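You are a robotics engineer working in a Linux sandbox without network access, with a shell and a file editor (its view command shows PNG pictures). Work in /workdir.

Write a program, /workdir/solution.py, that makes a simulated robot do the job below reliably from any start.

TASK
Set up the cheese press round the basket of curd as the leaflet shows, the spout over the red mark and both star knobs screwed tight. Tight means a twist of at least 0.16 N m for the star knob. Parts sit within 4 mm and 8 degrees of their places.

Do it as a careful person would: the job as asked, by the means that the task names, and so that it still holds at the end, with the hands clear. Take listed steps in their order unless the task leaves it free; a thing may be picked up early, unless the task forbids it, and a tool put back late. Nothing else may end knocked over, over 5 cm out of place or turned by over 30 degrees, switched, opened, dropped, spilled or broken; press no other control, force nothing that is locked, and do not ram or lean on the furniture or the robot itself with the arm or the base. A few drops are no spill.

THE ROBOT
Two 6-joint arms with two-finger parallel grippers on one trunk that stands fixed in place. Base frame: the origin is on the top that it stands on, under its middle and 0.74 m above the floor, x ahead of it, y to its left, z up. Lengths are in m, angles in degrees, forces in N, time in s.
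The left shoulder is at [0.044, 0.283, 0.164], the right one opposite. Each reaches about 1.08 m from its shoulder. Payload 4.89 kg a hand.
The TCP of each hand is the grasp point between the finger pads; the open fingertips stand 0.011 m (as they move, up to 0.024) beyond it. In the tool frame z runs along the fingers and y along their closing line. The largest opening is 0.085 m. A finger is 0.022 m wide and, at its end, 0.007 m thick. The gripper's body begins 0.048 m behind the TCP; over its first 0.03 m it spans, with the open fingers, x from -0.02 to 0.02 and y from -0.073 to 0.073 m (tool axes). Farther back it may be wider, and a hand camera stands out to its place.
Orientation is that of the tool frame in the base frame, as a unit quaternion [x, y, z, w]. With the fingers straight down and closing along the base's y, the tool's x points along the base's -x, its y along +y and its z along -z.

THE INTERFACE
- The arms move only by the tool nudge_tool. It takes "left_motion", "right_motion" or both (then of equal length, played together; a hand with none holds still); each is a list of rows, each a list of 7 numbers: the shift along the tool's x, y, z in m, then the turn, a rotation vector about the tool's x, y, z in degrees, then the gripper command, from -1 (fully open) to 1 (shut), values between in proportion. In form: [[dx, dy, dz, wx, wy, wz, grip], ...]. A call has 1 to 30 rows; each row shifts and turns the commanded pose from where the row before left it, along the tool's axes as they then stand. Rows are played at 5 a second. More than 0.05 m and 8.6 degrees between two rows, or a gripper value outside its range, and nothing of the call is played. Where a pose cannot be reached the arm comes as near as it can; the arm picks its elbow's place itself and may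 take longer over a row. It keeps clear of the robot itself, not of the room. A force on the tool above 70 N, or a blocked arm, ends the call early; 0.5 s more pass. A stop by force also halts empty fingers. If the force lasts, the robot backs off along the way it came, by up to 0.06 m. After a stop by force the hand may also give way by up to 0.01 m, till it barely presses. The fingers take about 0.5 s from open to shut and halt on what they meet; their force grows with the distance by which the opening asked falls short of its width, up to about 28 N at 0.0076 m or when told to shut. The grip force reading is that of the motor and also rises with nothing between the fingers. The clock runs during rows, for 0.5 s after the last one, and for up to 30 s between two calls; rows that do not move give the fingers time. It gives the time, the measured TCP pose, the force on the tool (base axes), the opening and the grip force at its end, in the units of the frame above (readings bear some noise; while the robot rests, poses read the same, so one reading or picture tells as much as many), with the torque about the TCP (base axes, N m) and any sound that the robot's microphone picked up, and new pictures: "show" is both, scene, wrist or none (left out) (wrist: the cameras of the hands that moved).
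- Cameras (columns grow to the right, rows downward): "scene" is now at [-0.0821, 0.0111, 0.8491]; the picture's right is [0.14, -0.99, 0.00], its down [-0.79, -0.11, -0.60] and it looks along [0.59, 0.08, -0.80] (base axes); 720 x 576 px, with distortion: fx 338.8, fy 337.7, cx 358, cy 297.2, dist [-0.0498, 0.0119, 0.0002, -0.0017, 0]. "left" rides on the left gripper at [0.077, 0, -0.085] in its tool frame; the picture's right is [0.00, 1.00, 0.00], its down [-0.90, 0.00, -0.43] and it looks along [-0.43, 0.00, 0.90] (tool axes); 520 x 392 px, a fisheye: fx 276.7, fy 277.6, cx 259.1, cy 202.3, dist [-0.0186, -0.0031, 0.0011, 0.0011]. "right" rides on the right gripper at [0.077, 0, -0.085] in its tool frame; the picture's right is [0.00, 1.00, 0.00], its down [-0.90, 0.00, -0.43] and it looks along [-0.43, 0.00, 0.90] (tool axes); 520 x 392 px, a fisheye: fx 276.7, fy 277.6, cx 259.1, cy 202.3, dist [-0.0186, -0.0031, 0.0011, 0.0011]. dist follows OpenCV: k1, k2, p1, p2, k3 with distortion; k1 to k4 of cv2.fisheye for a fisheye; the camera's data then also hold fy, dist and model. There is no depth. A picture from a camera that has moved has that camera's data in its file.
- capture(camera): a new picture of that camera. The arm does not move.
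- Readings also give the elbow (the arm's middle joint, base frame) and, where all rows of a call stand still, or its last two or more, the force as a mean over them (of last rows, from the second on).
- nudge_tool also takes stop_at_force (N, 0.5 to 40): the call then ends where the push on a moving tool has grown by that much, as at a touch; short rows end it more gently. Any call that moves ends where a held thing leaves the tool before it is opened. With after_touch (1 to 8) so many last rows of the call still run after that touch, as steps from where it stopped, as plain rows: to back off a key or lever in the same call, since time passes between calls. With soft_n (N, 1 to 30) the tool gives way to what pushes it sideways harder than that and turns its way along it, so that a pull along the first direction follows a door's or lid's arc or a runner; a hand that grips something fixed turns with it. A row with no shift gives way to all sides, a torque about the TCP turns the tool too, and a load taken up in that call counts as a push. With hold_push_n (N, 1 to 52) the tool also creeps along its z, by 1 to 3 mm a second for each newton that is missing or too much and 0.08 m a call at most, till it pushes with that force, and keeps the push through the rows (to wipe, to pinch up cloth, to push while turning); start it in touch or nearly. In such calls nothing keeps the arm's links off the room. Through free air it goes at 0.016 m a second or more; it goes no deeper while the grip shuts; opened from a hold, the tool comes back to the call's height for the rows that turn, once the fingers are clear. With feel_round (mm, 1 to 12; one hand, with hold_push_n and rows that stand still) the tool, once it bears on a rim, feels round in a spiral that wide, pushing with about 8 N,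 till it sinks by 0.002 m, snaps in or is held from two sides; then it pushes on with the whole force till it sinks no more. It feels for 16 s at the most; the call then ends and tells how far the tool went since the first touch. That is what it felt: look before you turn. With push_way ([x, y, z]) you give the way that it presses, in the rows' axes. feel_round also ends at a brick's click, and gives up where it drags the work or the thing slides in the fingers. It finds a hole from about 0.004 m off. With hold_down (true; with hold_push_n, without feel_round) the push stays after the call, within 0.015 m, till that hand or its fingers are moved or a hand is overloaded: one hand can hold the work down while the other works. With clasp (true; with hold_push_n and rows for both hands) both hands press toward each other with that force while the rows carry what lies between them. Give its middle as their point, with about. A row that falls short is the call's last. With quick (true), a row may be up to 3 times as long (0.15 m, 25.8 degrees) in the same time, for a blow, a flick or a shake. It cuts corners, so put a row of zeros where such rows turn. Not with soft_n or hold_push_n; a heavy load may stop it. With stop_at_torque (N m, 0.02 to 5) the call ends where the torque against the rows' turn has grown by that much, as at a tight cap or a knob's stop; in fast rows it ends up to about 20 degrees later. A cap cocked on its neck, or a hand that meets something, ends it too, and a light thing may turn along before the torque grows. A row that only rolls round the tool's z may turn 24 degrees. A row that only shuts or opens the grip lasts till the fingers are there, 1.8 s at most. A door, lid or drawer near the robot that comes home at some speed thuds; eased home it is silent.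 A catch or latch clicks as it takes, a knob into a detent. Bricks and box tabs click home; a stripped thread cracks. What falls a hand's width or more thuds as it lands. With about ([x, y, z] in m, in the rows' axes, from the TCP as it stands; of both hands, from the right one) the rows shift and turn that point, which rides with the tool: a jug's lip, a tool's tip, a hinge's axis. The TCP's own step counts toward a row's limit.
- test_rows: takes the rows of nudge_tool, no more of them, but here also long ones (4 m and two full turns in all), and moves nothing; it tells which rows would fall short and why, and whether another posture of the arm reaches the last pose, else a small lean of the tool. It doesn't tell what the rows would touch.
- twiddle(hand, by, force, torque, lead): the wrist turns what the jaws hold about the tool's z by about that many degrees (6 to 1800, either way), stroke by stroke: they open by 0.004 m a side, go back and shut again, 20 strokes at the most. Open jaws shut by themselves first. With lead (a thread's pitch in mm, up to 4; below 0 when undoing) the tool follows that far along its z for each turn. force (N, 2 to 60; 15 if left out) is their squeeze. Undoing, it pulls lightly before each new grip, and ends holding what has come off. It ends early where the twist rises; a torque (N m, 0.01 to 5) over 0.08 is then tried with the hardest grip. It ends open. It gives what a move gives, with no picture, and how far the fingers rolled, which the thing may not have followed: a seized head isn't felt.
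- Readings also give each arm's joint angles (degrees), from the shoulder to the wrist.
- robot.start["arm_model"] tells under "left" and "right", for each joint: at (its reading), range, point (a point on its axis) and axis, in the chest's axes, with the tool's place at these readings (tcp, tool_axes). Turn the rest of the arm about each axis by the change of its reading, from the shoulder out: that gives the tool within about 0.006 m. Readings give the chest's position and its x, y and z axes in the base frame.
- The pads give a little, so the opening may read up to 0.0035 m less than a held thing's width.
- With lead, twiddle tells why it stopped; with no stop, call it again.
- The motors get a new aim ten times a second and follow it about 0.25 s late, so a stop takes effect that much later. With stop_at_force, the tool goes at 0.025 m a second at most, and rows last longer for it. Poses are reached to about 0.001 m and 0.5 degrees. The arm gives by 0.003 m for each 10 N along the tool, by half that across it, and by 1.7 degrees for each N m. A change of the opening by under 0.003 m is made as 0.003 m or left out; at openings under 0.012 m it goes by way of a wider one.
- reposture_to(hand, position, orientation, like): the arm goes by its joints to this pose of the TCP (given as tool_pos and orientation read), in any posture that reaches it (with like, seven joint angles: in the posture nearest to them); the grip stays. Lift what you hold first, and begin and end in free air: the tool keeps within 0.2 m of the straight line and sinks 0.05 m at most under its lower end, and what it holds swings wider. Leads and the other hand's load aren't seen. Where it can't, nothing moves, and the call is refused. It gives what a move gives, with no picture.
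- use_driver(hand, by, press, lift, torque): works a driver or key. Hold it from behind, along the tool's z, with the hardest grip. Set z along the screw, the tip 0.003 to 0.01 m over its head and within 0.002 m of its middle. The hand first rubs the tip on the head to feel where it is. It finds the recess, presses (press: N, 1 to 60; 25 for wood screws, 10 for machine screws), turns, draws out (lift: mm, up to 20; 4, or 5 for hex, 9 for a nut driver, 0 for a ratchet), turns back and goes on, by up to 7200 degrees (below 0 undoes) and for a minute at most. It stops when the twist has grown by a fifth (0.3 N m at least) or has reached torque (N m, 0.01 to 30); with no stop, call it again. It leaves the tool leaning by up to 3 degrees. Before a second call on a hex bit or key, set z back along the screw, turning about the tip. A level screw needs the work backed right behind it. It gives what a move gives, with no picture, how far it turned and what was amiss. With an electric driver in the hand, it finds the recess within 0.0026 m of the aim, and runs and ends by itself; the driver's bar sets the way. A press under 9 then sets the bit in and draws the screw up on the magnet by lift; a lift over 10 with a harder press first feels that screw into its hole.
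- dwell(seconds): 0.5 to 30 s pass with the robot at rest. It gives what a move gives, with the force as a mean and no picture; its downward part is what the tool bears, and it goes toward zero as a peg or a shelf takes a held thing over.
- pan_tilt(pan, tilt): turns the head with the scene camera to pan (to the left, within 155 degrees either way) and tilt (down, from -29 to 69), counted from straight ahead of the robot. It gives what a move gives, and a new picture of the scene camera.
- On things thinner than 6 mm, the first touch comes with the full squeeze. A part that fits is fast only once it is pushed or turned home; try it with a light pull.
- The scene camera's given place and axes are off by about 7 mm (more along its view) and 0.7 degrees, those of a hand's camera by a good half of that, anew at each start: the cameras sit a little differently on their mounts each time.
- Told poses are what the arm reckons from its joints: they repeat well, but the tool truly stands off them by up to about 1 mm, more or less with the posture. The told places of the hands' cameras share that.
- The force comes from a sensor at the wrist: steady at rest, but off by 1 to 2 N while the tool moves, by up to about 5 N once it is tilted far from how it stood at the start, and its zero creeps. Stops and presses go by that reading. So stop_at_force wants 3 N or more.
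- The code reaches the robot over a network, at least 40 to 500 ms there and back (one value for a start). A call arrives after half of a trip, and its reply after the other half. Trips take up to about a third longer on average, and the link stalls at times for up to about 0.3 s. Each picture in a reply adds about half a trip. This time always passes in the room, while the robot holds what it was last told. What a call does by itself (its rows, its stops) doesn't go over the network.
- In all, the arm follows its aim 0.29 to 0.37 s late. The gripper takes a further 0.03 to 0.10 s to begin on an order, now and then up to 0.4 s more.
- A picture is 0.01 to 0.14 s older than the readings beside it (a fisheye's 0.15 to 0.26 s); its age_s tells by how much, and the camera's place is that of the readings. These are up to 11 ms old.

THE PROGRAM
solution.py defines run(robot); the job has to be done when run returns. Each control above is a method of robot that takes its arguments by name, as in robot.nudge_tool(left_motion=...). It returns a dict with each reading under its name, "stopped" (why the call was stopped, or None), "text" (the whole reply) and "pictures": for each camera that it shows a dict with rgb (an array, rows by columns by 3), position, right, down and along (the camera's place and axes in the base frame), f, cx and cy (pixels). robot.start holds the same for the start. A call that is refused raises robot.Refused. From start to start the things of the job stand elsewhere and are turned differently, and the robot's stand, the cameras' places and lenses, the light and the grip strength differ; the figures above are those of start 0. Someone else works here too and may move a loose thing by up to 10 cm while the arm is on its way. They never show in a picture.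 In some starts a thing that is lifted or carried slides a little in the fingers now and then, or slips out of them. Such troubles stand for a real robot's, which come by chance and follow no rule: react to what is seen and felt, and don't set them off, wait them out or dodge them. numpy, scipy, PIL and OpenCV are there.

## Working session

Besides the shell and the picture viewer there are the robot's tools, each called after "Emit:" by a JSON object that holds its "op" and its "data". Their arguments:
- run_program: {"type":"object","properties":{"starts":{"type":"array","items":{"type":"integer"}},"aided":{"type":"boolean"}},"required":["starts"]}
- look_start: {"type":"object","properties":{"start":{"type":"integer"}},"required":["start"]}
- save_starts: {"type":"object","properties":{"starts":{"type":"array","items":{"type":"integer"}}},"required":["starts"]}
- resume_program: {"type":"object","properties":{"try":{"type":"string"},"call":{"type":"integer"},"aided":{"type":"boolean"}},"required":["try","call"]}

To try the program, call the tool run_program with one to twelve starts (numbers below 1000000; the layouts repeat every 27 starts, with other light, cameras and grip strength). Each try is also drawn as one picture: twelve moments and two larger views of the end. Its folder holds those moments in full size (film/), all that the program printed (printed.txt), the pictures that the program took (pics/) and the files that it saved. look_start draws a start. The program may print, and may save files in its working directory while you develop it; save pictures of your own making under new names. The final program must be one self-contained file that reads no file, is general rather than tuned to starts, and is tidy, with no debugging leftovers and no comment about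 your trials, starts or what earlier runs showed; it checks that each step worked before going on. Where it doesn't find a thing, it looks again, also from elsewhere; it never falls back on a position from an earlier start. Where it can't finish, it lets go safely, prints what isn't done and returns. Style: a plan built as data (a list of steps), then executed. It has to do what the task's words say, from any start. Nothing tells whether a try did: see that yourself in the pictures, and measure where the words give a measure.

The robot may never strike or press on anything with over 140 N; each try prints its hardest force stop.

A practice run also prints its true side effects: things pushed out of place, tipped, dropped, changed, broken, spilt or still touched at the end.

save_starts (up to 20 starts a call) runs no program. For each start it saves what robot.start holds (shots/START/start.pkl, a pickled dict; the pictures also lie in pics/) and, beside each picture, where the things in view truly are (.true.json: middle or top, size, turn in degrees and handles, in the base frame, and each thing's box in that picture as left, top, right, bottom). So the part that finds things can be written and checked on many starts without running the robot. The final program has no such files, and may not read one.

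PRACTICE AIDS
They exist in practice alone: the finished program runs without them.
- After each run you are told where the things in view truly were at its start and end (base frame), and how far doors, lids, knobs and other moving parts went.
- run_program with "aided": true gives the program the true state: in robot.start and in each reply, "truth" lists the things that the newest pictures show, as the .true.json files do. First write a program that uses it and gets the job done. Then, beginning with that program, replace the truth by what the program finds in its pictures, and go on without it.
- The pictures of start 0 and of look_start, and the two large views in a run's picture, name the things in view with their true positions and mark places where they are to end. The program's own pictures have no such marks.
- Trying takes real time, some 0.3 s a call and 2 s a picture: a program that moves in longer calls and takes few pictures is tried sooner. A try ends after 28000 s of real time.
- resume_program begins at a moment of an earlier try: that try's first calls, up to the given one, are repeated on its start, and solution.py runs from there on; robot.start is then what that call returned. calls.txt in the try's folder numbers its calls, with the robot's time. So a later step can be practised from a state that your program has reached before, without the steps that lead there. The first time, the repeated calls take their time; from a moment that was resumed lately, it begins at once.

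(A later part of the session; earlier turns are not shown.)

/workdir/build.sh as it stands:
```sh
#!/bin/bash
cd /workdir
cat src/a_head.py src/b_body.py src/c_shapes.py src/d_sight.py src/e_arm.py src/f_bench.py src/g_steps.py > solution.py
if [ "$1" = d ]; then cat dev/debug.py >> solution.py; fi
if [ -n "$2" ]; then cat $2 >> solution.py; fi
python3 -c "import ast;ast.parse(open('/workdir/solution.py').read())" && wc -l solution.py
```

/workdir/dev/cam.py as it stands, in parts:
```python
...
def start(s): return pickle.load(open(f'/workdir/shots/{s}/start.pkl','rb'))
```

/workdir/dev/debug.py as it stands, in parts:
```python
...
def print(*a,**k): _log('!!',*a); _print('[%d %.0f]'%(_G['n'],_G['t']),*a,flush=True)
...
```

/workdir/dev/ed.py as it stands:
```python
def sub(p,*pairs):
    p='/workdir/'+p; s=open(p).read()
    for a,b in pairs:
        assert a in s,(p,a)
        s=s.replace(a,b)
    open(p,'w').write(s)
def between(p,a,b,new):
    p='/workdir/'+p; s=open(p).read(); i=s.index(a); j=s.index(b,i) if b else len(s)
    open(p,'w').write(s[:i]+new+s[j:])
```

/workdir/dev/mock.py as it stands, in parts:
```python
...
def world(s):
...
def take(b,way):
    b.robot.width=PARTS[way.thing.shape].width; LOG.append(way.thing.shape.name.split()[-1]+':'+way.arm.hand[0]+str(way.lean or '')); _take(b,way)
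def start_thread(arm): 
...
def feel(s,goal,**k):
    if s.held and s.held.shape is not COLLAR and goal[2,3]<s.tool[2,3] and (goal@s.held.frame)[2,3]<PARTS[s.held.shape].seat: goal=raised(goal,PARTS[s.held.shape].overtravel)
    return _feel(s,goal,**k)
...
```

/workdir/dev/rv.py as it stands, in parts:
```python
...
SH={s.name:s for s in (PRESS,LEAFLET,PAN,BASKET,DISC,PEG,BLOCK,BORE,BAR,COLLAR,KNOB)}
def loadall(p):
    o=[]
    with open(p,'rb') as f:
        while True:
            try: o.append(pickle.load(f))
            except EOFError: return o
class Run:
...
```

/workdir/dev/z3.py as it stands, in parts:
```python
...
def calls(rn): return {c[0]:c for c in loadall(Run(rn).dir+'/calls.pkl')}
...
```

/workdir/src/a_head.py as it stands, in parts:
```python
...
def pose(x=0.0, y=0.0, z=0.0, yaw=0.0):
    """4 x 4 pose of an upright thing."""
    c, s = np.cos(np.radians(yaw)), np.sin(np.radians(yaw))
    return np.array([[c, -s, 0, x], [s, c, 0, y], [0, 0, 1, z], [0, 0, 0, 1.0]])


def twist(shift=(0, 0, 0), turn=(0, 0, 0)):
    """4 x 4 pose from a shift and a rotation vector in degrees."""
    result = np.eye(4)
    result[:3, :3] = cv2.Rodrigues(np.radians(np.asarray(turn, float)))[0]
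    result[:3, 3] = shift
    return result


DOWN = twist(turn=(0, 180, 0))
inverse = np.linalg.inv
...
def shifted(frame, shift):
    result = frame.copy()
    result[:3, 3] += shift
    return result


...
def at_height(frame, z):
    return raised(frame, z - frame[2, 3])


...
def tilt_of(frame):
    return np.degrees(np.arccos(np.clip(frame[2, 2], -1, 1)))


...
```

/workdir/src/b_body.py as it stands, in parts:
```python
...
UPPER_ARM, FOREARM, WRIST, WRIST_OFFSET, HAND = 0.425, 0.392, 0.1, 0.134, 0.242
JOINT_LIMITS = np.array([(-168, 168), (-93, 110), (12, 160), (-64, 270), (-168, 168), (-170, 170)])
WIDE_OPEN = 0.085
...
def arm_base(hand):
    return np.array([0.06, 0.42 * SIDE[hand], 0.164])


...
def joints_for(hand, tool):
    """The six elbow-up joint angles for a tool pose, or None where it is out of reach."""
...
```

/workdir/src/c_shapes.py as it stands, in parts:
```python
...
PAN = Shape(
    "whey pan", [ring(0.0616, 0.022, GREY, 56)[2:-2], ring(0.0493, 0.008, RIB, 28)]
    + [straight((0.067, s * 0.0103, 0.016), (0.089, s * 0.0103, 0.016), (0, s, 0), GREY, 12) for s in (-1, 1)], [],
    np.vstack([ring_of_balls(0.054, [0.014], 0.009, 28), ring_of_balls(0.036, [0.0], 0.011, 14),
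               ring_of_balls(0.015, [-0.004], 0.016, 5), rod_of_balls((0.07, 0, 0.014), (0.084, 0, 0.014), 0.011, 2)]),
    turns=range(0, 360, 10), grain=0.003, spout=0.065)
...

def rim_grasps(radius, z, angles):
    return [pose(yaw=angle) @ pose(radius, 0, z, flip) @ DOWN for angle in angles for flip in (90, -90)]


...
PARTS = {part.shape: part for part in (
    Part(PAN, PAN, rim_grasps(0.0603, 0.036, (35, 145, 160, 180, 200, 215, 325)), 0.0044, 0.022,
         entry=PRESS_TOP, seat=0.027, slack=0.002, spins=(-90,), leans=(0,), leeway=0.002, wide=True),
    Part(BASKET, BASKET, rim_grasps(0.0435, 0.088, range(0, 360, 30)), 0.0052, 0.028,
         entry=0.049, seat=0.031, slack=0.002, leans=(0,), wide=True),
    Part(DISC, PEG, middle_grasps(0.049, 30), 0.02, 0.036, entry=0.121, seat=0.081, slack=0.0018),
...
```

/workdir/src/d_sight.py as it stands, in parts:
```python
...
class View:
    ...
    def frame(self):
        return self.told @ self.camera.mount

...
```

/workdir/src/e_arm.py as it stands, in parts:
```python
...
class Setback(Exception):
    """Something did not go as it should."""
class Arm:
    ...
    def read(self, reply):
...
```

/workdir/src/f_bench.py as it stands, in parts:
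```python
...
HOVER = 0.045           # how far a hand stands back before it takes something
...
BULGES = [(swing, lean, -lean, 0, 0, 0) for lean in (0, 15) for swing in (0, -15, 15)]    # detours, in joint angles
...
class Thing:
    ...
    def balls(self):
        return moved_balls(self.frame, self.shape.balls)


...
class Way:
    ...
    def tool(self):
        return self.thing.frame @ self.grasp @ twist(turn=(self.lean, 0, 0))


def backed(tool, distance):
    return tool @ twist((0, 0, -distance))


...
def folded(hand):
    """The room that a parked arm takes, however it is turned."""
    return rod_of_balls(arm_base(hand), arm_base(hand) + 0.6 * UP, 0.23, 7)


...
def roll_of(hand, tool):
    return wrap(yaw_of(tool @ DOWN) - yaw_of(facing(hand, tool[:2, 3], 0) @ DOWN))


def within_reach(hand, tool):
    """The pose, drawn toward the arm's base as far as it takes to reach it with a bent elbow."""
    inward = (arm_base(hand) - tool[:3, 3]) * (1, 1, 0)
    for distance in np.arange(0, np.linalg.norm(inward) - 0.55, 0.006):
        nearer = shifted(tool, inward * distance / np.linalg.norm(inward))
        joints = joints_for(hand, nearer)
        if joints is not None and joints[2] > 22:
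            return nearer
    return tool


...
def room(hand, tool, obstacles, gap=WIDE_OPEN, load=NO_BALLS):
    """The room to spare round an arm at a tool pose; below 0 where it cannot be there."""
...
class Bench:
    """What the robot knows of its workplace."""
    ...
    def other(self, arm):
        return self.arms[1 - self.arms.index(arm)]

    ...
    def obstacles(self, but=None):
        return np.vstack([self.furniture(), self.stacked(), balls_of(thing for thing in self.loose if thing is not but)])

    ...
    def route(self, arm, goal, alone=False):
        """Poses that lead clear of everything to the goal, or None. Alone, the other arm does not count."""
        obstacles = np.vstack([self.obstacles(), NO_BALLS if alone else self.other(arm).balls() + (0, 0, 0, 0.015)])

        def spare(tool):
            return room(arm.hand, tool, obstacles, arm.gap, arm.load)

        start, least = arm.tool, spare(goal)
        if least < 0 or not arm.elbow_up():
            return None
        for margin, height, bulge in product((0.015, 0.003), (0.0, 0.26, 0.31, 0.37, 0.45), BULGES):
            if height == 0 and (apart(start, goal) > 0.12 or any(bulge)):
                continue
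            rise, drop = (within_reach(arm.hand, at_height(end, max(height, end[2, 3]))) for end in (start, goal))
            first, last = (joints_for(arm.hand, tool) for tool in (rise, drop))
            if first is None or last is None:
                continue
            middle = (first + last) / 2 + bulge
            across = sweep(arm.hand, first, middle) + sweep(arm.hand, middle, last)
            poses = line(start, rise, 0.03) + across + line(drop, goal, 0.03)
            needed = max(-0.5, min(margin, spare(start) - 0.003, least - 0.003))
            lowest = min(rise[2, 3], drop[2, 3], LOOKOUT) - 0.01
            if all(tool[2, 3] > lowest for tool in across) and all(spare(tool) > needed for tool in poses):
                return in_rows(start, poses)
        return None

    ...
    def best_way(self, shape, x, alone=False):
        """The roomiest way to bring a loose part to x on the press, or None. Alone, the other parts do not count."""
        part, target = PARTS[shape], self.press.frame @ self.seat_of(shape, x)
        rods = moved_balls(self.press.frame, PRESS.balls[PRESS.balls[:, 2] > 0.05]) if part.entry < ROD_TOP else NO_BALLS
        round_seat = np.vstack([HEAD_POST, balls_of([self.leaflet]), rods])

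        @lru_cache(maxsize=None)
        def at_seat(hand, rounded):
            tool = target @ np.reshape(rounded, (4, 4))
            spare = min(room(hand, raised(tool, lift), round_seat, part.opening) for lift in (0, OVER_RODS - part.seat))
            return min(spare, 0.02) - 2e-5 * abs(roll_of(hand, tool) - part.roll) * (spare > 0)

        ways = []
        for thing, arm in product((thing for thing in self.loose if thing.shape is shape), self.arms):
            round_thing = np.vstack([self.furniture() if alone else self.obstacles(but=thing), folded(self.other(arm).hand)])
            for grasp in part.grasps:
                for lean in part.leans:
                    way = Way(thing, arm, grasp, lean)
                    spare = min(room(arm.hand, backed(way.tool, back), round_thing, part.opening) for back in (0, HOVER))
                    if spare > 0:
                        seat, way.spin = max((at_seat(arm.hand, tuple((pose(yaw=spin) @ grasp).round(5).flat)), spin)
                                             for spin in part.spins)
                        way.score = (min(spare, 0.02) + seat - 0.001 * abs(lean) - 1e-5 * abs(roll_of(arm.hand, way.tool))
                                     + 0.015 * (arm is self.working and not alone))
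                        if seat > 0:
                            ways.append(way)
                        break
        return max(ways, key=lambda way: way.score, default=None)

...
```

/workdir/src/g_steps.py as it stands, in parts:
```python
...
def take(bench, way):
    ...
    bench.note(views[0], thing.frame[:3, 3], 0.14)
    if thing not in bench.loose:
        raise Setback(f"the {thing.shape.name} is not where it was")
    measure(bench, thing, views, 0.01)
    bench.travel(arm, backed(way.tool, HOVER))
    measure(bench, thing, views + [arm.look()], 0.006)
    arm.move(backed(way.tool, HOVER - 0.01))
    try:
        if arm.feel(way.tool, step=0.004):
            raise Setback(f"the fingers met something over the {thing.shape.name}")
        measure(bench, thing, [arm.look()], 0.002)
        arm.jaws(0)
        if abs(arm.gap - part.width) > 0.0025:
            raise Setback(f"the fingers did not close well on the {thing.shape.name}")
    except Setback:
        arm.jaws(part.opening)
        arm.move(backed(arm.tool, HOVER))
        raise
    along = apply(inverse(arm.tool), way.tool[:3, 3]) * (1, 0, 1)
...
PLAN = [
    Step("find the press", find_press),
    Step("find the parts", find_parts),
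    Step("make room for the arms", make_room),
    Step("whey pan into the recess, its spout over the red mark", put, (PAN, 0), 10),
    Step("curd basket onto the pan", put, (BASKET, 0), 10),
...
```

```bash
cd /workdir/runs; python3 - <<'E'
import re
def show(s,name,k=0):
    L=open(f'022_start{s}/log.txt').read()
    seg=[x for x in L.split('> insert')[1:] if x.split()[2]==name][k]; seg=re.split(r'> (put_back|carry_out)',seg)[0]
    for l in seg.split('\n'):
        if 'nudge' in l or ('  T ' in l and name in l) or 'fit press ' in l: print(l[:135])
    print()
show(2,'pan'); show(2,'basket'); show(8,'collar',1); show(11,'knob')
E
```

```text
[33 77]       T whey pan [0.369, 0.023, 0.247] -40.0 1 [0.235, 0.259]
[33 77]     fit press 1 (0.3789,0.0368,-0.0000,y50.1,t0.0) d [-0.2  0.1 -0. ] q0.80 s0.42  
[35 87]    r nudge 30 {'stop_at_force': 6} [0.4371, 0.0317, 0.1048] F [-0.2, -0.4, -1.0] Mz 0.01 gap 0.0043   
[36 89]    r nudge 6 {'stop_at_force': 6} [0.4374, 0.032, 0.0752] F [-0.5, -0.2, -0.8] Mz 0.01 gap 0.0043   
[37 90]       T whey pan [0.39, 0.027, 0.05] 50.0 0 [0.039, 0.062]
[37 90]     fit press 2 (0.3789,0.0368,-0.0003,y50.1,t0.0) d [ 0.   0.1 -0.3] q0.75 s0.35  
[39 93]    r nudge 8 {'stop_at_force': 4.0} [0.4396, 0.0312, 0.0632] F [-1.0, -0.8, 1.5] Mz 0.03 gap 0.0043 TOUCH  
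[40 94]    r nudge 1  [0.4387, 0.0313, 0.063] F [-0.1, -0.5, 0.7] Mz 0.0 gap 0.0218   
[42 99]       T whey pan [0.392, 0.027, 0.038] 50.0 0 [0.027, 0.049]
[42 99]     fit press 1 (0.3793,0.0367,-0.0001,y49.9,t0.0) d [ 0.4 -0.1 -0.1] q0.77 s0.97  

[54 122]       T curd basket [0.381, 0.037, 0.282] -47.0 1 [0.236, 0.327]
[54 122]     fit press 1 (0.3779,0.0354,0.0001,y50.3,t0.0) d [-1.4 -1.3  0.1] q0.95 s0.65  
[56 132]    r nudge 30 {'stop_at_force': 6} [0.3466, 0.0628, 0.1553] F [-0.8, -0.1, -2.8] Mz 0.02 gap 0.0051   
[57 134]    r nudge 2 {'stop_at_force': 6} [0.3467, 0.0618, 0.1451] F [-0.3, 0.0, -3.0] Mz 0.01 gap 0.0051   
[58 134]       T curd basket [0.379, 0.036, 0.102] 44.0 1 [0.057, 0.148]
[58 134]     fit press 2 (0.3794,0.0368,-0.0002,y49.6,t0.0) d [ 1.5  1.4 -0.2] q0.79 s0.58  
[60 139]    r nudge 16 {'stop_at_force': 4.0} [0.3486, 0.064, 0.1189] F [0.2, -0.6, -1.9] Mz 0.01 gap 0.0051 TOUCH  
[61 141]    r nudge 1  [0.3486, 0.064, 0.1189] F [0.2, -0.3, 0.4] Mz 0.01 gap 0.0281   
[63 144]       T curd basket [0.381, 0.037, 0.076] 43.0 0 [0.031, 0.121]
[63 144]     fit press 1 (0.3791,0.0371,-0.0000,y50.0,t0.0) d [-0.3  0.3 -0. ] q0.89 s0.63  

[189 436]       T thrust collar [0.531, 0.202, 0.244] -167.0 0 [0.235, 0.253]
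[189 436]     fit press 1 (0.5498,0.1101,-0.0001,y102.0,t0.0) d [-0.1  0.4 -0.1] q0.86 s0.36  
[191 441]    l nudge 4 {'stop_at_force': 6} [0.5311, 0.2033, 0.2251] F [0.7, -0.6, 0.0] Mz 0.02 gap 0.026   
[192 442]       T thrust collar [0.531, 0.203, 0.208] 103.0 0 [0.199, 0.217]
[192 442]     fit press 2 (0.5496,0.1100,-0.0000,y101.9,t0.0) d [-0.1 -0.1 -0. ] q0.78 s0.40  
[197 449]    l nudge 16 {'stop_at_force': 4.0} [0.5312, 0.2025, 0.2162] F [-0.2, 0.2, 0.7] Mz 0.01 gap 0.026 TOUCH  
[199 452]    l nudge 1 {'stop_at_force': 6} [0.5314, 0.2034, 0.2255] F [0.9, -0.1, -0.4] Mz -0.01 gap 0.026   
[200 453]       T thrust collar [0.531, 0.204, 0.208] 103.0 0 [0.199, 0.217]
[200 453]     fit press 1 (0.5498,0.1099,-0.0001,y102.0,t0.0) d [ 0.2 -0.  -0.1] q0.72 s0.44  
[205 460]    l nudge 17 {'stop_at_force': 4.0} [0.5307, 0.2028, 0.2155] F [0.5, -0.5, -0.1] Mz 0.01 gap 0.026 TOUCH  
[207 462]    l nudge 1 {'stop_at_force': 6} [0.5305, 0.2028, 0.2253] F [0.9, -0.3, -0.6] Mz -0.01 gap 0.026   
[208 463]       T thrust collar [0.53, 0.203, 0.208] 103.0 0 [0.199, 0.217]
[208 463]     fit press 1 (0.5494,0.1099,-0.0001,y101.9,t0.0) d [-0.4 -0.  -0.1] q0.76 s0.46  
[210 466]    l nudge 17 {'stop_at_force': 4.0} [0.5301, 0.2034, 0.2151] F [-0.5, -0.7, -0.4] Mz 0.0 gap 0.026 TOUCH  
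[212 469]    l nudge 1 {'stop_at_force': 6} [0.5303, 0.2029, 0.2256] F [0.5, -0.1, -0.5] Mz -0.01 gap 0.026   
[213 470]       T thrust collar [0.53, 0.203, 0.209] 103.0 0 [0.2, 0.218]
[213 470]     fit press 1 (0.5490,0.1102,-0.0002,y102.0,t0.0) d [-0.4  0.3 -0.2] q0.64 s0.45  
[216 477]    l nudge 16 {'stop_at_force': 4.0} [0.5296, 0.2036, 0.1893] F [0.5, -0.1, 0.0] Mz 0.02 gap 0.026   
[217 478]    l nudge 1  [0.5296, 0.2035, 0.1893] F [0.5, -0.3, 0.1] Mz 0.02 gap 0.0436   
[219 481]       T thrust collar [0.529, 0.204, 0.172] 103.0 0 [0.163, 0.181]
[219 481]     fit press 1 (0.5493,0.1097,-0.0000,y101.8,t0.0) d [ 0.3 -0.5 -0. ] q0.74 s0.44  

[178 372]       T star knob [0.313, -0.008, 0.249] 100.0 0 [0.237, 0.261]
[178 372]     fit press 1 (0.3859,0.0499,0.0002,y39.4,t0.0) d [ 0.6 -1.2  0.2] q0.63 s0.54  
[180 378]    r nudge 4 {'stop_at_force': 6} [0.3119, -0.0097, 0.2302] F [0.4, -1.1, 0.4] Mz 0.0 gap 0.0343   
[181 379]       T star knob [0.311, -0.01, 0.212] -171.0 0 [0.2, 0.224]
[181 379]     fit press 2 (0.3861,0.0502,-0.0000,y39.4,t0.0) d [ 0.3  0.3 -0. ] q0.72 s0.41  
[184 382]    r nudge 6 {'stop_at_force': 4.0} [0.3122, -0.01, 0.222] F [0.1, -0.5, 0.3] Mz -0.01 gap 0.0343 TOUCH  
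[185 389]    r nudge 30 {'hold_push_n': 4} [0.3139, -0.0103, 0.2223] F [1.0, -1.0, 2.9] Mz 0.01 gap 0.0343   
[186 392]    r nudge 8 {'hold_push_n': 4} [0.3127, -0.0106, 0.2221] F [1.7, -0.7, 2.8] Mz -0.01 gap 0.0343   
[187 393]    r nudge 3  [0.3126, -0.0105, 0.2221] F [1.8, -0.5, 3.0] Mz -0.01 gap 0.0343   
[188 395]    r nudge 8 {'stop_at_force': 5} [0.3125, -0.0106, 0.2272] F [0.5, -0.8, -0.3] Mz 0.0 gap 0.0343   
[193 407]    r nudge 1 {'stop_at_force': 6} [0.3124, -0.01, 0.2293] F [-0.3, 0.0, -0.5] Mz 0.01 gap 0.0343   
[194 408]       T star knob [0.313, -0.01, 0.211] -171.0 4 [0.198, 0.225]
[194 408]     fit press 1 (0.3863,0.0505,-0.0001,y39.5,t0.0) d [ 0.2  0.3 -0.1] q0.81 s0.30  
[197 412]    r nudge 6 {'stop_at_force': 4.0} [0.3124, -0.01, 0.222] F [-0.2, -1.0, 0.0] Mz 0.01 gap 0.0343 TOUCH  
[198 419]    r nudge 30 {'hold_push_n': 4} [0.314, -0.0104, 0.2219] F [-1.1, 1.0, 2.5] Mz 0.0 gap 0.0343   
[199 421]    r nudge 8 {'hold_push_n': 4} [0.3132, -0.0106, 0.2217] F [-1.0, 0.2, 3.3] Mz 0.02 gap 0.0343   
[200 423]    r nudge 3  [0.3132, -0.0106, 0.2217] F [-1.1, -0.2, 3.6] Mz 0.0 gap 0.0343   
[201 425]    r nudge 8 {'stop_at_force': 5} [0.3129, -0.0108, 0.2275] F [-0.5, -0.7, -1.0] Mz -0.01 gap 0.0343   
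[206 437]    r nudge 2 {'stop_at_force': 6} [0.313, -0.01, 0.2319] F [-0.4, -0.8, -0.6] Mz 0.01 gap 0.0343   
[207 438]       T star knob [0.314, -0.01, 0.214] -169.0 4 [0.2, 0.227]
[207 438]     fit press 1 (0.3864,0.0504,-0.0001,y39.6,t0.0) d [ 0.1 -0.1 -0.1] q0.86 s0.30  
[209 441]    r nudge 6 {'stop_at_force': 4.0} [0.313, -0.0094, 0.2219] F [-0.7, -2.7, 0.0] Mz 0.03 gap 0.0343 TOUCH  
[210 448]    r nudge 30 {'hold_push_n': 4} [0.3127, -0.0097, 0.2201] F [-5.8, -1.2, 3.0] Mz 0.03 gap 0.0343   
[211 450]    r nudge 8 {'hold_push_n': 4} [0.3131, -0.0097, 0.2198] F [-4.0, -2.3, 4.8] Mz 0.03 gap 0.0343   
[212 452]    r nudge 3  [0.3131, -0.0097, 0.2198] F [-3.7, -3.0, 4.9] Mz 0.03 gap 0.0343   
[213 453]    r nudge 8 {'stop_at_force': 5} [0.3131, -0.0097, 0.2198] F [-0.4, -0.8, -0.4] Mz -0.02 gap 0.0343 TOUCH  
[215 456]    r nudge 1  [0.3142, -0.0098, 0.2205] F [0.3, -1.0, -0.5] Mz 0.02 gap 0.0554   
```

```bash
cd /workdir/dev; cat > st.py <<'E'
exec(open('rv.py').read().split("if __name__")[0])
class Rb:
    class Refused(Exception): pass
def bench_at(R,n):
    C={c[0]:c for c in loadall(R.dir+'/calls.pkl')}; S=[s for s in loadall(R.dir+'/states.pkl') if s['n']<=n][-1]
    rb=Rb(); rb.start=dict(C[n][3]); rb.start['pictures']=start(0)['pictures']
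    b=Bench(rb,[st.arguments for st in PLAN if st.action is put])
    for k,v in S['things'].items(): setattr(b,k,[Thing(SH[a],f) for a,f in v] if isinstance(v,list) else v and Thing(SH[v[0]],v[1]))
    return b
E
cat > w3.py <<'E'
exec(open('st.py').read())
R=Run('22.7'); b=bench_at(R,86); arm=b.arms[1]
pan=[t for t in b.loose if t.shape is PAN][0]; b.loose.remove(pan)
g=PARTS[PAN].grasps; P=pose(.190,-.3075,.016,50)
g=min(g,key=lambda g:np.abs((P@g)[:3,:3]-arm.tool[:3,:3]).sum()); arm.held=Thing(PAN,inverse(g))
obs=np.vstack([b.obstacles(),b.other(arm).balls()])
print(arm.tool[:3,3],arm.joints)
for z in np.arange(0.05,.4,.03): print('%.2f'%z,'%.4f'%room('right',at_height(arm.tool,z),obs,arm.gap,arm.load),joints_for('right',at_height(arm.tool,z)))
for spin in (0,45,90,-45,-90):
    G=at_height(b.press.frame@pose(yaw=-90+spin),.235)@g; print(spin,room('right',G,obs,arm.gap,arm.load),joints_for('right',G),b.route(arm,G) is not None)
E
python3 w3.py
```

```text
[ 0.2494 -0.293   0.097 ] [ -2.2 -41.4 153.  111.8  90.   73.7]
0.05 0.0065 [ -2.1791 -33.9527 158.9483 125.1555  89.974   73.6914]
0.08 0.0065 [ -2.1791 -39.2168 155.1698 116.1129  89.974   73.6914]
0.11 0.0065 [ -2.1791 -42.6169 151.2176 108.7605  89.974   73.6914]
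0.14 0.0005 [ -2.1791 -44.727  147.1349 102.5678  89.974   73.6914]
0.17 -0.0112 [ -2.1791 -45.9182 142.9437  97.1854  89.974   73.6914]
0.20 -0.0117 [ -2.1791 -46.434  138.6541  92.3801  89.974   73.6914]
0.23 -0.0009 [ -2.1791 -46.4366 134.2687  87.992   89.974   73.6914]
0.26 0.0065 [ -2.1791 -46.037  129.7853  83.9082  89.974   73.6914]
0.29 0.0065 [ -2.1791 -45.3114 125.1975  80.046   89.974   73.6914]
0.32 0.0065 [ -2.1791 -44.3134 120.4961  76.3426  89.974   73.6914]
0.35 0.0065 [ -2.1791 -43.0795 115.6683  72.7487  89.974   73.6914]
0.38 0.0065 [ -2.1791 -41.6344 110.6978  69.2233  89.974   73.6914]
0 0.05819419795525602 [  37.5628   -6.5751  107.3381  100.763    90.     -134.1457] False
45 -1.0 None False
90 0.045453107821277906 [ 37.4231   4.9285  96.0167 100.9451  90.     135.7146] False
-45 0.05847407670333055 [ 43.311   -6.7715 107.5093 100.7378  90.     -83.3974] False
-90 0.045453107821277906 [ 48.2855  -1.8529 102.999  101.1461  90.     -33.4229] False
```

```bash
cd /workdir/dev; cat > u3.py <<'E'
from ed import *
sub('src/b_body.py',('(12, 160)','(12, 157.5)'))
sub('src/f_bench.py',
('''        for margin, height, bulge in product((0.015, 0.003), (0.0, 0.26, 0.31, 0.37, 0.45), BULGES):
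''','''        for margin, radius, height, bulge in product((0.015, 0.003), (0, 0.32), (0.0, 0.26, 0.31, 0.37, 0.45), BULGES):
'''),
('''            rise, drop = (within_reach(arm.hand, at_height(end, max(height, end[2, 3]))) for end in (start, goal))
''','''            rise, drop = (within_reach(arm.hand, at_height(end, max(height, end[2, 3])), radius) for end in (start, goal))
'''),
('''def within_reach(hand, tool):
    """The pose, drawn toward the arm's base as far as it takes to reach it with a bent elbow."""
    inward = (arm_base(hand) - tool[:3, 3]) * (1, 1, 0)
''','''def within_reach(hand, tool, least=0.0):
    """The pose, drawn toward the arm's base as far as it takes to reach it with a bent elbow, or out to least from it."""
    inward = (arm_base(hand) - tool[:3, 3]) * (1, 1, 0)
    if np.linalg.norm(inward) < least:
        return shifted(tool, inward * (1 - least / np.linalg.norm(inward)))
'''))
sub('src/g_steps.py',
('''        if arm.feel(way.tool, step=0.004):
            raise Setback(f"the fingers met something over the {thing.shape.name}")
''','''        if arm.feel(way.tool, step=0.004) or np.linalg.norm(arm.tool[:3, 3] - way.tool[:3, 3]) > 0.004:
            raise Setback(f"the fingers did not get down to the {thing.shape.name}")
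'''))
E
python3 u3.py; python3 w3.py | tail -5; timeout 560 python3 mock.py "[1,2,3,4,5,6,7,9,11,12,14,15,17,18,20,21,22,23,24]" | cut -c1-260
cat > quick.py <<'E'


# ======== QUICK (no screwing, short search)
PLAN[:]=[s for s in PLAN if s.action not in (screw_down,tighten,return_leaflet)]
_fp=find_parts; _nf=[0]
def find_parts(bench,shape=None):
    if _nf[0]>=1: raise Setback('gave up')
    try: _fp(bench,shape)
    except Setback: _nf[0]+=1; raise
E
cd ..; ./build.sh d dev/quick.py
```

```text
0 0.05819419795525602 [  37.5628   -6.5751  107.3381  100.763    90.     -134.1457] True
45 -1.0 None False
90 0.045453107821277906 [ 37.4231   4.9285  96.0167 100.9451  90.     135.7146] True
-45 0.05847407670333055 [ 43.311   -6.7715 107.5093 100.7378  90.     -83.3974] True
-90 0.045453107821277906 [ 48.2855  -1.8529 102.999  101.1461  90.     -33.4229] True
1 4s rows 1127 calls 154 parkl(13,0.45) cal6 cal1 look look look pan:r basket:r disc:r block:r bar:r-7 collar:r collar:r knob:r knob:r parkr(28,0.45)
2 4s rows 1155 calls 154 parkl(42,0.60) cal6 cal1 look look look pan:r basket:r disc:r block:r bar:r7 collar:r collar:r knob:r knob:r parkr(35,0.45)
3 4s rows 1129 calls 154 parkl(53,0.60) cal6 cal1 look look look pan:r basket:r disc:r block:r bar:r collar:r collar:r knob:r knob:r parkr(37,0.45)
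4 4s rows 1134 calls 154 parkl(1,0.45) cal6 cal1 look look look pan:r basket:r disc:r block:r bar:r-7 collar:r collar:r knob:r knob:r parkr(29,0.45)
5 4s rows 1174 calls 155 parkl(38,0.60) cal6 cal1 look look look pan:r basket:r disc:r block:r bar:r-7 collar:r collar:r knob:r knob:r parkr(34,0.45)
6 4s rows 1152 calls 154 parkl(41,0.60) cal6 cal1 look look look pan:r basket:r disc:r block:r bar:r collar:r collar:r knob:r knob:r parkr(33,0.45)
7 2s rows 126 calls 10 parkl(66,0.60) cal6 cal1 look look look !!!whey pan into the recess, its spout over the red mark: the whey pan cannot be reached
9 2s rows 124 calls 10 parkl(38,0.60) cal6 cal1 look look look !!!whey pan into the recess, its spout over the red mark: the whey pan cannot be reached
11 4s rows 1131 calls 154 parkl(62,0.45) cal6 cal1 look look look pan:r basket:r disc:r block:r bar:r7 collar:r collar:r knob:r knob:r parkr(34,0.45)
12 4s rows 1125 calls 154 parkl(43,0.60) cal6 cal1 look look look pan:r basket:r disc:r block:r bar:r-7 collar:r collar:r knob:r knob:r parkr(35,0.45)
14 2s rows 122 calls 10 parkl(42,0.60) cal6 cal1 look look look !!!whey pan into the recess, its spout over the red mark: the whey pan cannot be reached
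15 4s rows 1172 calls 156 parkl(68,0.45) cal6 cal1 look look look pan:r basket:r disc:r block:r bar:r collar:r collar:r knob:r knob:r parkr(38,0.45)
17 3s rows 1148 calls 155 parkl(41,0.60) cal6 cal1 look look look pan:r basket:r disc:r block:r bar:r-7 collar:r collar:r knob:r knob:r parkr(34,0.45)
18 3s rows 1138 calls 154 parkl(9,0.60) cal6 cal1 look look look pan:r basket:r disc:r block:r bar:r collar:r collar:r knob:r knob:r parkr(30,0.45)
20 2s rows 129 calls 10 parkl(55,0.60) cal6 cal1 look look look !!!whey pan into the recess, its spout over the red mark: the whey pan cannot be reached
21 4s rows 1196 calls 155 parkl(52,0.60) cal6 cal1 look look look pan:r basket:r disc:r block:r bar:r7 collar:r collar:r knob:r knob:r parkr(37,0.45)
22 3s rows 130 calls 10 parkl(72,0.60) cal6 cal1 look look look !!!whey pan into the recess, its spout over the red mark: the whey pan cannot be reached
23 4s rows 1133 calls 155 parkl(11,0.60) cal6 cal1 look look look pan:r basket:r disc:r block:r bar:r-7 collar:r collar:r knob:r knob:r parkr(29,0.45)
24 2s rows 129 calls 10 parkl(71,0.45) cal6 cal1 look look look !!!whey pan into the recess, its spout over the red mark: the whey pan cannot be reached
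1551 solution.py
```

```bash
cd /workdir/dev; cat > w4.py <<'E'
exec(open('mock.py').read().split("if __name__")[0])
JOINT_LIMITS[2,1]=175
for s in (7,9,14,20,22,24,1,5):
    b=world(s); b.loose=list(b.true); pan=[t for t in b.loose if t.shape is PAN][0]
    obs=np.vstack([b.obstacles(but=pan),folded('left')]); out=[]
    for pitch,lean in ((0,0),(10,0),(-10,0),(20,0),(-20,0),(0,7),(0,-7)):
        r=[]
        for a in (35,50,130,145,160,180,200,215,230,310,325):
            for flip in (90,-90):
                T=pan.frame@pose(yaw=a)@pose(.0603,0,.036,flip)@DOWN@twist(turn=(lean,pitch,0))
                sp=min(room('right',backed(T,k),obs,.022) for k in (0,HOVER))
                if sp>0: r.append((joints_for('right',T)[2],a,flip,sp))
        out.append('p%d l%d:'%(pitch,lean)+('%.1f a%d f%d %.3f'%min(r) if r else '-'))
    print(s,' | '.join(out))
E
python3 w4.py
```

```text
7 p0 l0:159.3 a325 f-90 0.007 | p10 l0:155.7 a35 f-90 0.003 | p-10 l0:155.7 a35 f90 0.014 | p20 l0:151.4 a50 f-90 0.011 | p-20 l0:151.7 a35 f90 0.010 | p0 l7:155.3 a325 f-90 0.007 | p0 l-7:155.3 a325 f90 0.007
9 p0 l0:158.9 a325 f-90 0.045 | p10 l0:155.3 a35 f-90 0.009 | p-10 l0:155.3 a35 f90 0.049 | p20 l0:150.9 a50 f-90 0.016 | p-20 l0:151.2 a35 f90 0.054 | p0 l7:154.7 a325 f-90 0.049 | p0 l-7:154.7 a325 f90 0.049
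14 p0 l0:157.6 a35 f-90 0.013 | p10 l0:154.1 a50 f-90 0.022 | p-10 l0:154.1 a50 f90 0.032 | p20 l0:149.8 a50 f-90 0.027 | p-20 l0:149.8 a50 f90 0.027 | p0 l7:153.7 a35 f-90 0.011 | p0 l-7:153.7 a35 f90 0.041
20 p0 l0:158.0 a35 f-90 0.013 | p10 l0:154.5 a50 f-90 0.016 | p-10 l0:154.5 a50 f90 0.027 | p20 l0:150.3 a50 f-90 0.022 | p-20 l0:150.3 a50 f90 0.022 | p0 l7:154.2 a35 f-90 0.011 | p0 l-7:154.2 a35 f90 0.041
22 p0 l0:158.7 a35 f-90 0.013 | p10 l0:155.7 a50 f-90 0.011 | p-10 l0:155.7 a50 f90 0.034 | p20 l0:152.1 a50 f-90 0.015 | p-20 l0:152.1 a50 f90 0.027 | p0 l7:154.7 a35 f-90 0.011 | p0 l-7:154.7 a35 f90 0.041
24 p0 l0:158.0 a35 f-90 0.013 | p10 l0:154.8 a50 f-90 0.018 | p-10 l0:154.8 a50 f90 0.037 | p20 l0:151.0 a50 f-90 0.024 | p-20 l0:151.0 a50 f90 0.030 | p0 l7:154.0 a35 f-90 0.011 | p0 l-7:154.0 a35 f90 0.041
1 p0 l0:157.3 a35 f-90 0.013 | p10 l0:153.8 a50 f-90 0.026 | p-10 l0:153.8 a50 f90 0.036 | p20 l0:149.6 a50 f-90 0.030 | p-20 l0:149.6 a50 f90 0.030 | p0 l7:153.3 a35 f-90 0.011 | p0 l-7:153.3 a35 f90 0.042
5 p0 l0:157.4 a35 f-90 0.013 | p10 l0:153.7 a50 f-90 0.024 | p-10 l0:153.7 a50 f90 0.028 | p20 l0:149.2 a50 f-90 0.024 | p-20 l0:149.2 a50 f90 0.024 | p0 l7:153.6 a35 f-90 0.011 | p0 l-7:153.6 a35 f90 0.041
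```

```bash
cd /workdir/dev; cat > u4.py <<'E'
from ed import *
sub('src/c_shapes.py',
('''def rim_grasps(radius, z, angles):
    return [pose(yaw=angle) @ pose(radius, 0, z, flip) @ DOWN for angle in angles for flip in (90, -90)]
''','''def rim_grasps(radius, z, angles, pitches=(0,)):
    """Grasps of a round wall whose top is at z, the hand pitched along the wall."""
    return [pose(yaw=angle) @ pose(radius, 0, z, flip) @ DOWN @ twist(turn=(0, pitch, 0)) @ twist((0, 0, -1.5e-4 * abs(pitch) - 0.019))
            for angle, flip, pitch in product(angles, (90, -90), pitches)]
'''),
('rim_grasps(0.0603, 0.036, (35, 145, 160, 180, 200, 215, 325)), 0.0044, 0.022,','rim_grasps(0.0603, 0.017, (35, 50, 145, 160, 180, 200, 215, 310, 325), (0, 10, -10)), 0.0044, 0.022,'),
('rim_grasps(0.0435, 0.088, range(0, 360, 30))','rim_grasps(0.0435, 0.069, range(0, 360, 30), (0, 10, -10))'),
('"""Grasps of a round wall whose top is at z, the hand pitched along the wall."""','"""Grasps of a round wall, with the ends of the pads at z and the hand pitched along the wall."""'))
sub('src/f_bench.py',
('''                        way.score = (min(spare, 0.02) + seat - 0.001 * abs(lean) - 1e-5 * abs(roll_of(arm.hand, way.tool))
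                                     + 0.015 * (arm is self.working and not alone))
''','''                        way.score = (min(spare, 0.02) + seat - 0.001 * tilt_of(way.tool @ DOWN) - 1e-5 * abs(roll_of(arm.hand, way.tool))
                                     + 0.015 * (arm is self.working and not alone))
'''))
sub('src/b_body.py',('(12, 157.5)','(12, 157)'))
sub('dev/mock.py',("str(way.lean or ''))","str(round(tilt_of(way.tool@DOWN)) or ''))"))
E
python3 u4.py; timeout 570 python3 mock.py "range(27)" | cut -c1-250 | sed 's/cal6 cal1 look look look//; s/rows.*calls [0-9]*//'; cd ..; ./build.sh d dev/quick.py
```

```text
0 14s  parkl(60,0.60)  SLIDE 0.16 right x0.00 p30 pan:r basket:r parkr(48,0.60) cal6 disc:l block:l bar:l collar:l collar:l knob:l knob:l SLIDE 0.16 left x-0.00 p45 parkr(-12,0.45) parkl(58,0.45)
1 4s  parkl(13,0.45)  pan:r10 basket:r disc:r block:r bar:r7 collar:r collar:r knob:r knob:r parkr(28,0.45)
2 5s  parkl(42,0.60)  pan:r basket:r disc:r block:r bar:r7 collar:r collar:r knob:r knob:r parkr(35,0.45)
3 4s  parkl(53,0.60)  pan:r basket:r disc:r block:r bar:r collar:r collar:r knob:r knob:r parkr(37,0.45)
4 4s  parkl(1,0.45)  pan:r10 basket:r disc:r block:r bar:r7 collar:r collar:r knob:r knob:r parkr(29,0.45)
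5 4s  parkl(38,0.60)  pan:r10 basket:r disc:r block:r bar:r7 collar:r collar:r knob:r knob:r parkr(34,0.45)
6 4s  parkl(41,0.60)  pan:r basket:r disc:r block:r bar:r collar:r collar:r knob:r knob:r parkr(33,0.45)
7 5s  parkl(66,0.60)  pan:r10 basket:r disc:r block:r bar:r collar:r collar:r knob:r knob:r parkr(33,0.45)
8 12s  parkl(64,0.60)  SLIDE 0.12 right x0.00 p30 pan:r basket:r parkr(24,0.60) cal6 disc:l block:l bar:l collar:l collar:l knob:l knob:l SLIDE 0.12 left x0.12 p0 parkl(42,0.45)
9 5s  parkl(38,0.60)  pan:r10 basket:r disc:r block:r bar:r collar:r collar:r knob:r knob:r parkr(35,0.45)
10 15s  parkr(-41,0.45)  SLIDE 0.12 left x0.12 p0 parkl(60,0.60) cal6 pan:r basket:r disc:l parkr(46,0.60) block:l bar:l collar:l collar:l knob:l knob:l SLIDE 0.12 left x0.12 p0 parkl(40,0.45)
11 4s  parkl(62,0.45)  pan:r basket:r disc:r block:r bar:r7 collar:r collar:r knob:r knob:r parkr(34,0.45)
12 4s  parkl(43,0.60)  pan:r basket:r disc:r block:r bar:r7 collar:r collar:r knob:r knob:r parkr(35,0.45)
13 10s  parkl(49,0.60)  SLIDE 0.08 right x0.00 p30 pan:r basket:r parkr(45,0.60) cal6 disc:l block:l bar:l collar:l collar:l knob:l knob:l SLIDE 0.08 left x-0.00 p-30 parkl(50,0.45)
14 5s  parkl(42,0.60)  pan:r10 basket:r disc:r block:r bar:r collar:r collar:r knob:r knob:r parkr(35,0.45)
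15 5s  parkl(68,0.45)  pan:r basket:r disc:r block:r bar:r collar:r collar:r knob:r knob:r parkr(38,0.45)
16 11s  parkl(55,0.60)  SLIDE 0.08 right x-0.12 p0 pan:r basket:r parkr(47,0.60) cal6 disc:l block:l bar:l collar:l collar:l knob:l knob:l SLIDE 0.08 left x-0.00 p-30 parkl(51,0.45)
17 5s  parkl(41,0.60)  pan:r10 basket:r disc:r block:r bar:r7 collar:r collar:r knob:r knob:r parkr(34,0.45)
18 5s  parkl(9,0.60)  pan:r basket:r disc:r block:r bar:r collar:r collar:r knob:r knob:r parkr(30,0.45)
19 13s  parkr(-33,0.45)  SLIDE 0.08 left x0.12 p0 parkl(68,0.60) cal6 pan:r basket:r disc:l parkr(38,0.60) block:l bar:l collar:l collar:l knob:l knob:l SLIDE 0.08 left x0.12 p0 parkl(43,0.45)
20 5s  parkl(55,0.60)  pan:r10 basket:r disc:r block:r bar:r7 collar:r collar:r knob:r knob:r parkr(33,0.45)
21 5s  parkl(52,0.60)  pan:r basket:r disc:r block:r bar:r7 collar:r collar:r knob:r knob:r parkr(37,0.45)
22 5s  parkl(72,0.60)  pan:r10 basket:r disc:r block:r bar:r7 collar:r collar:r knob:r knob:r parkr(38,0.45)
23 5s  parkl(11,0.60)  pan:r basket:r disc:r block:r bar:r7 collar:r collar:r knob:r knob:r parkr(29,0.45)
24 5s  parkl(71,0.45)  pan:r10 basket:r disc:r block:r bar:r7 collar:r collar:r knob:r knob:r parkr(34,0.45)
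25 32s  parkl(14,0.45) parkr(-16,0.45)  SLIDE 0.32 right x0.00 p-45 pan:r parkl(-6,0.45) basket:r disc:r block:r bar:r collar:r collar:r knob:r knob:r SLIDE 0.32 right x-0.06 p-45 parkr(11,0.45)
26 11s  parkl(64,0.60)  SLIDE 0.08 right x0.00 p30 pan:r basket:r parkr(35,0.60) cal6 disc:l block:l bar:l collar:l collar:l knob:l knob:l SLIDE 0.08 left x0.18 p-0 parkl(55,0.45)
1553 solution.py
```

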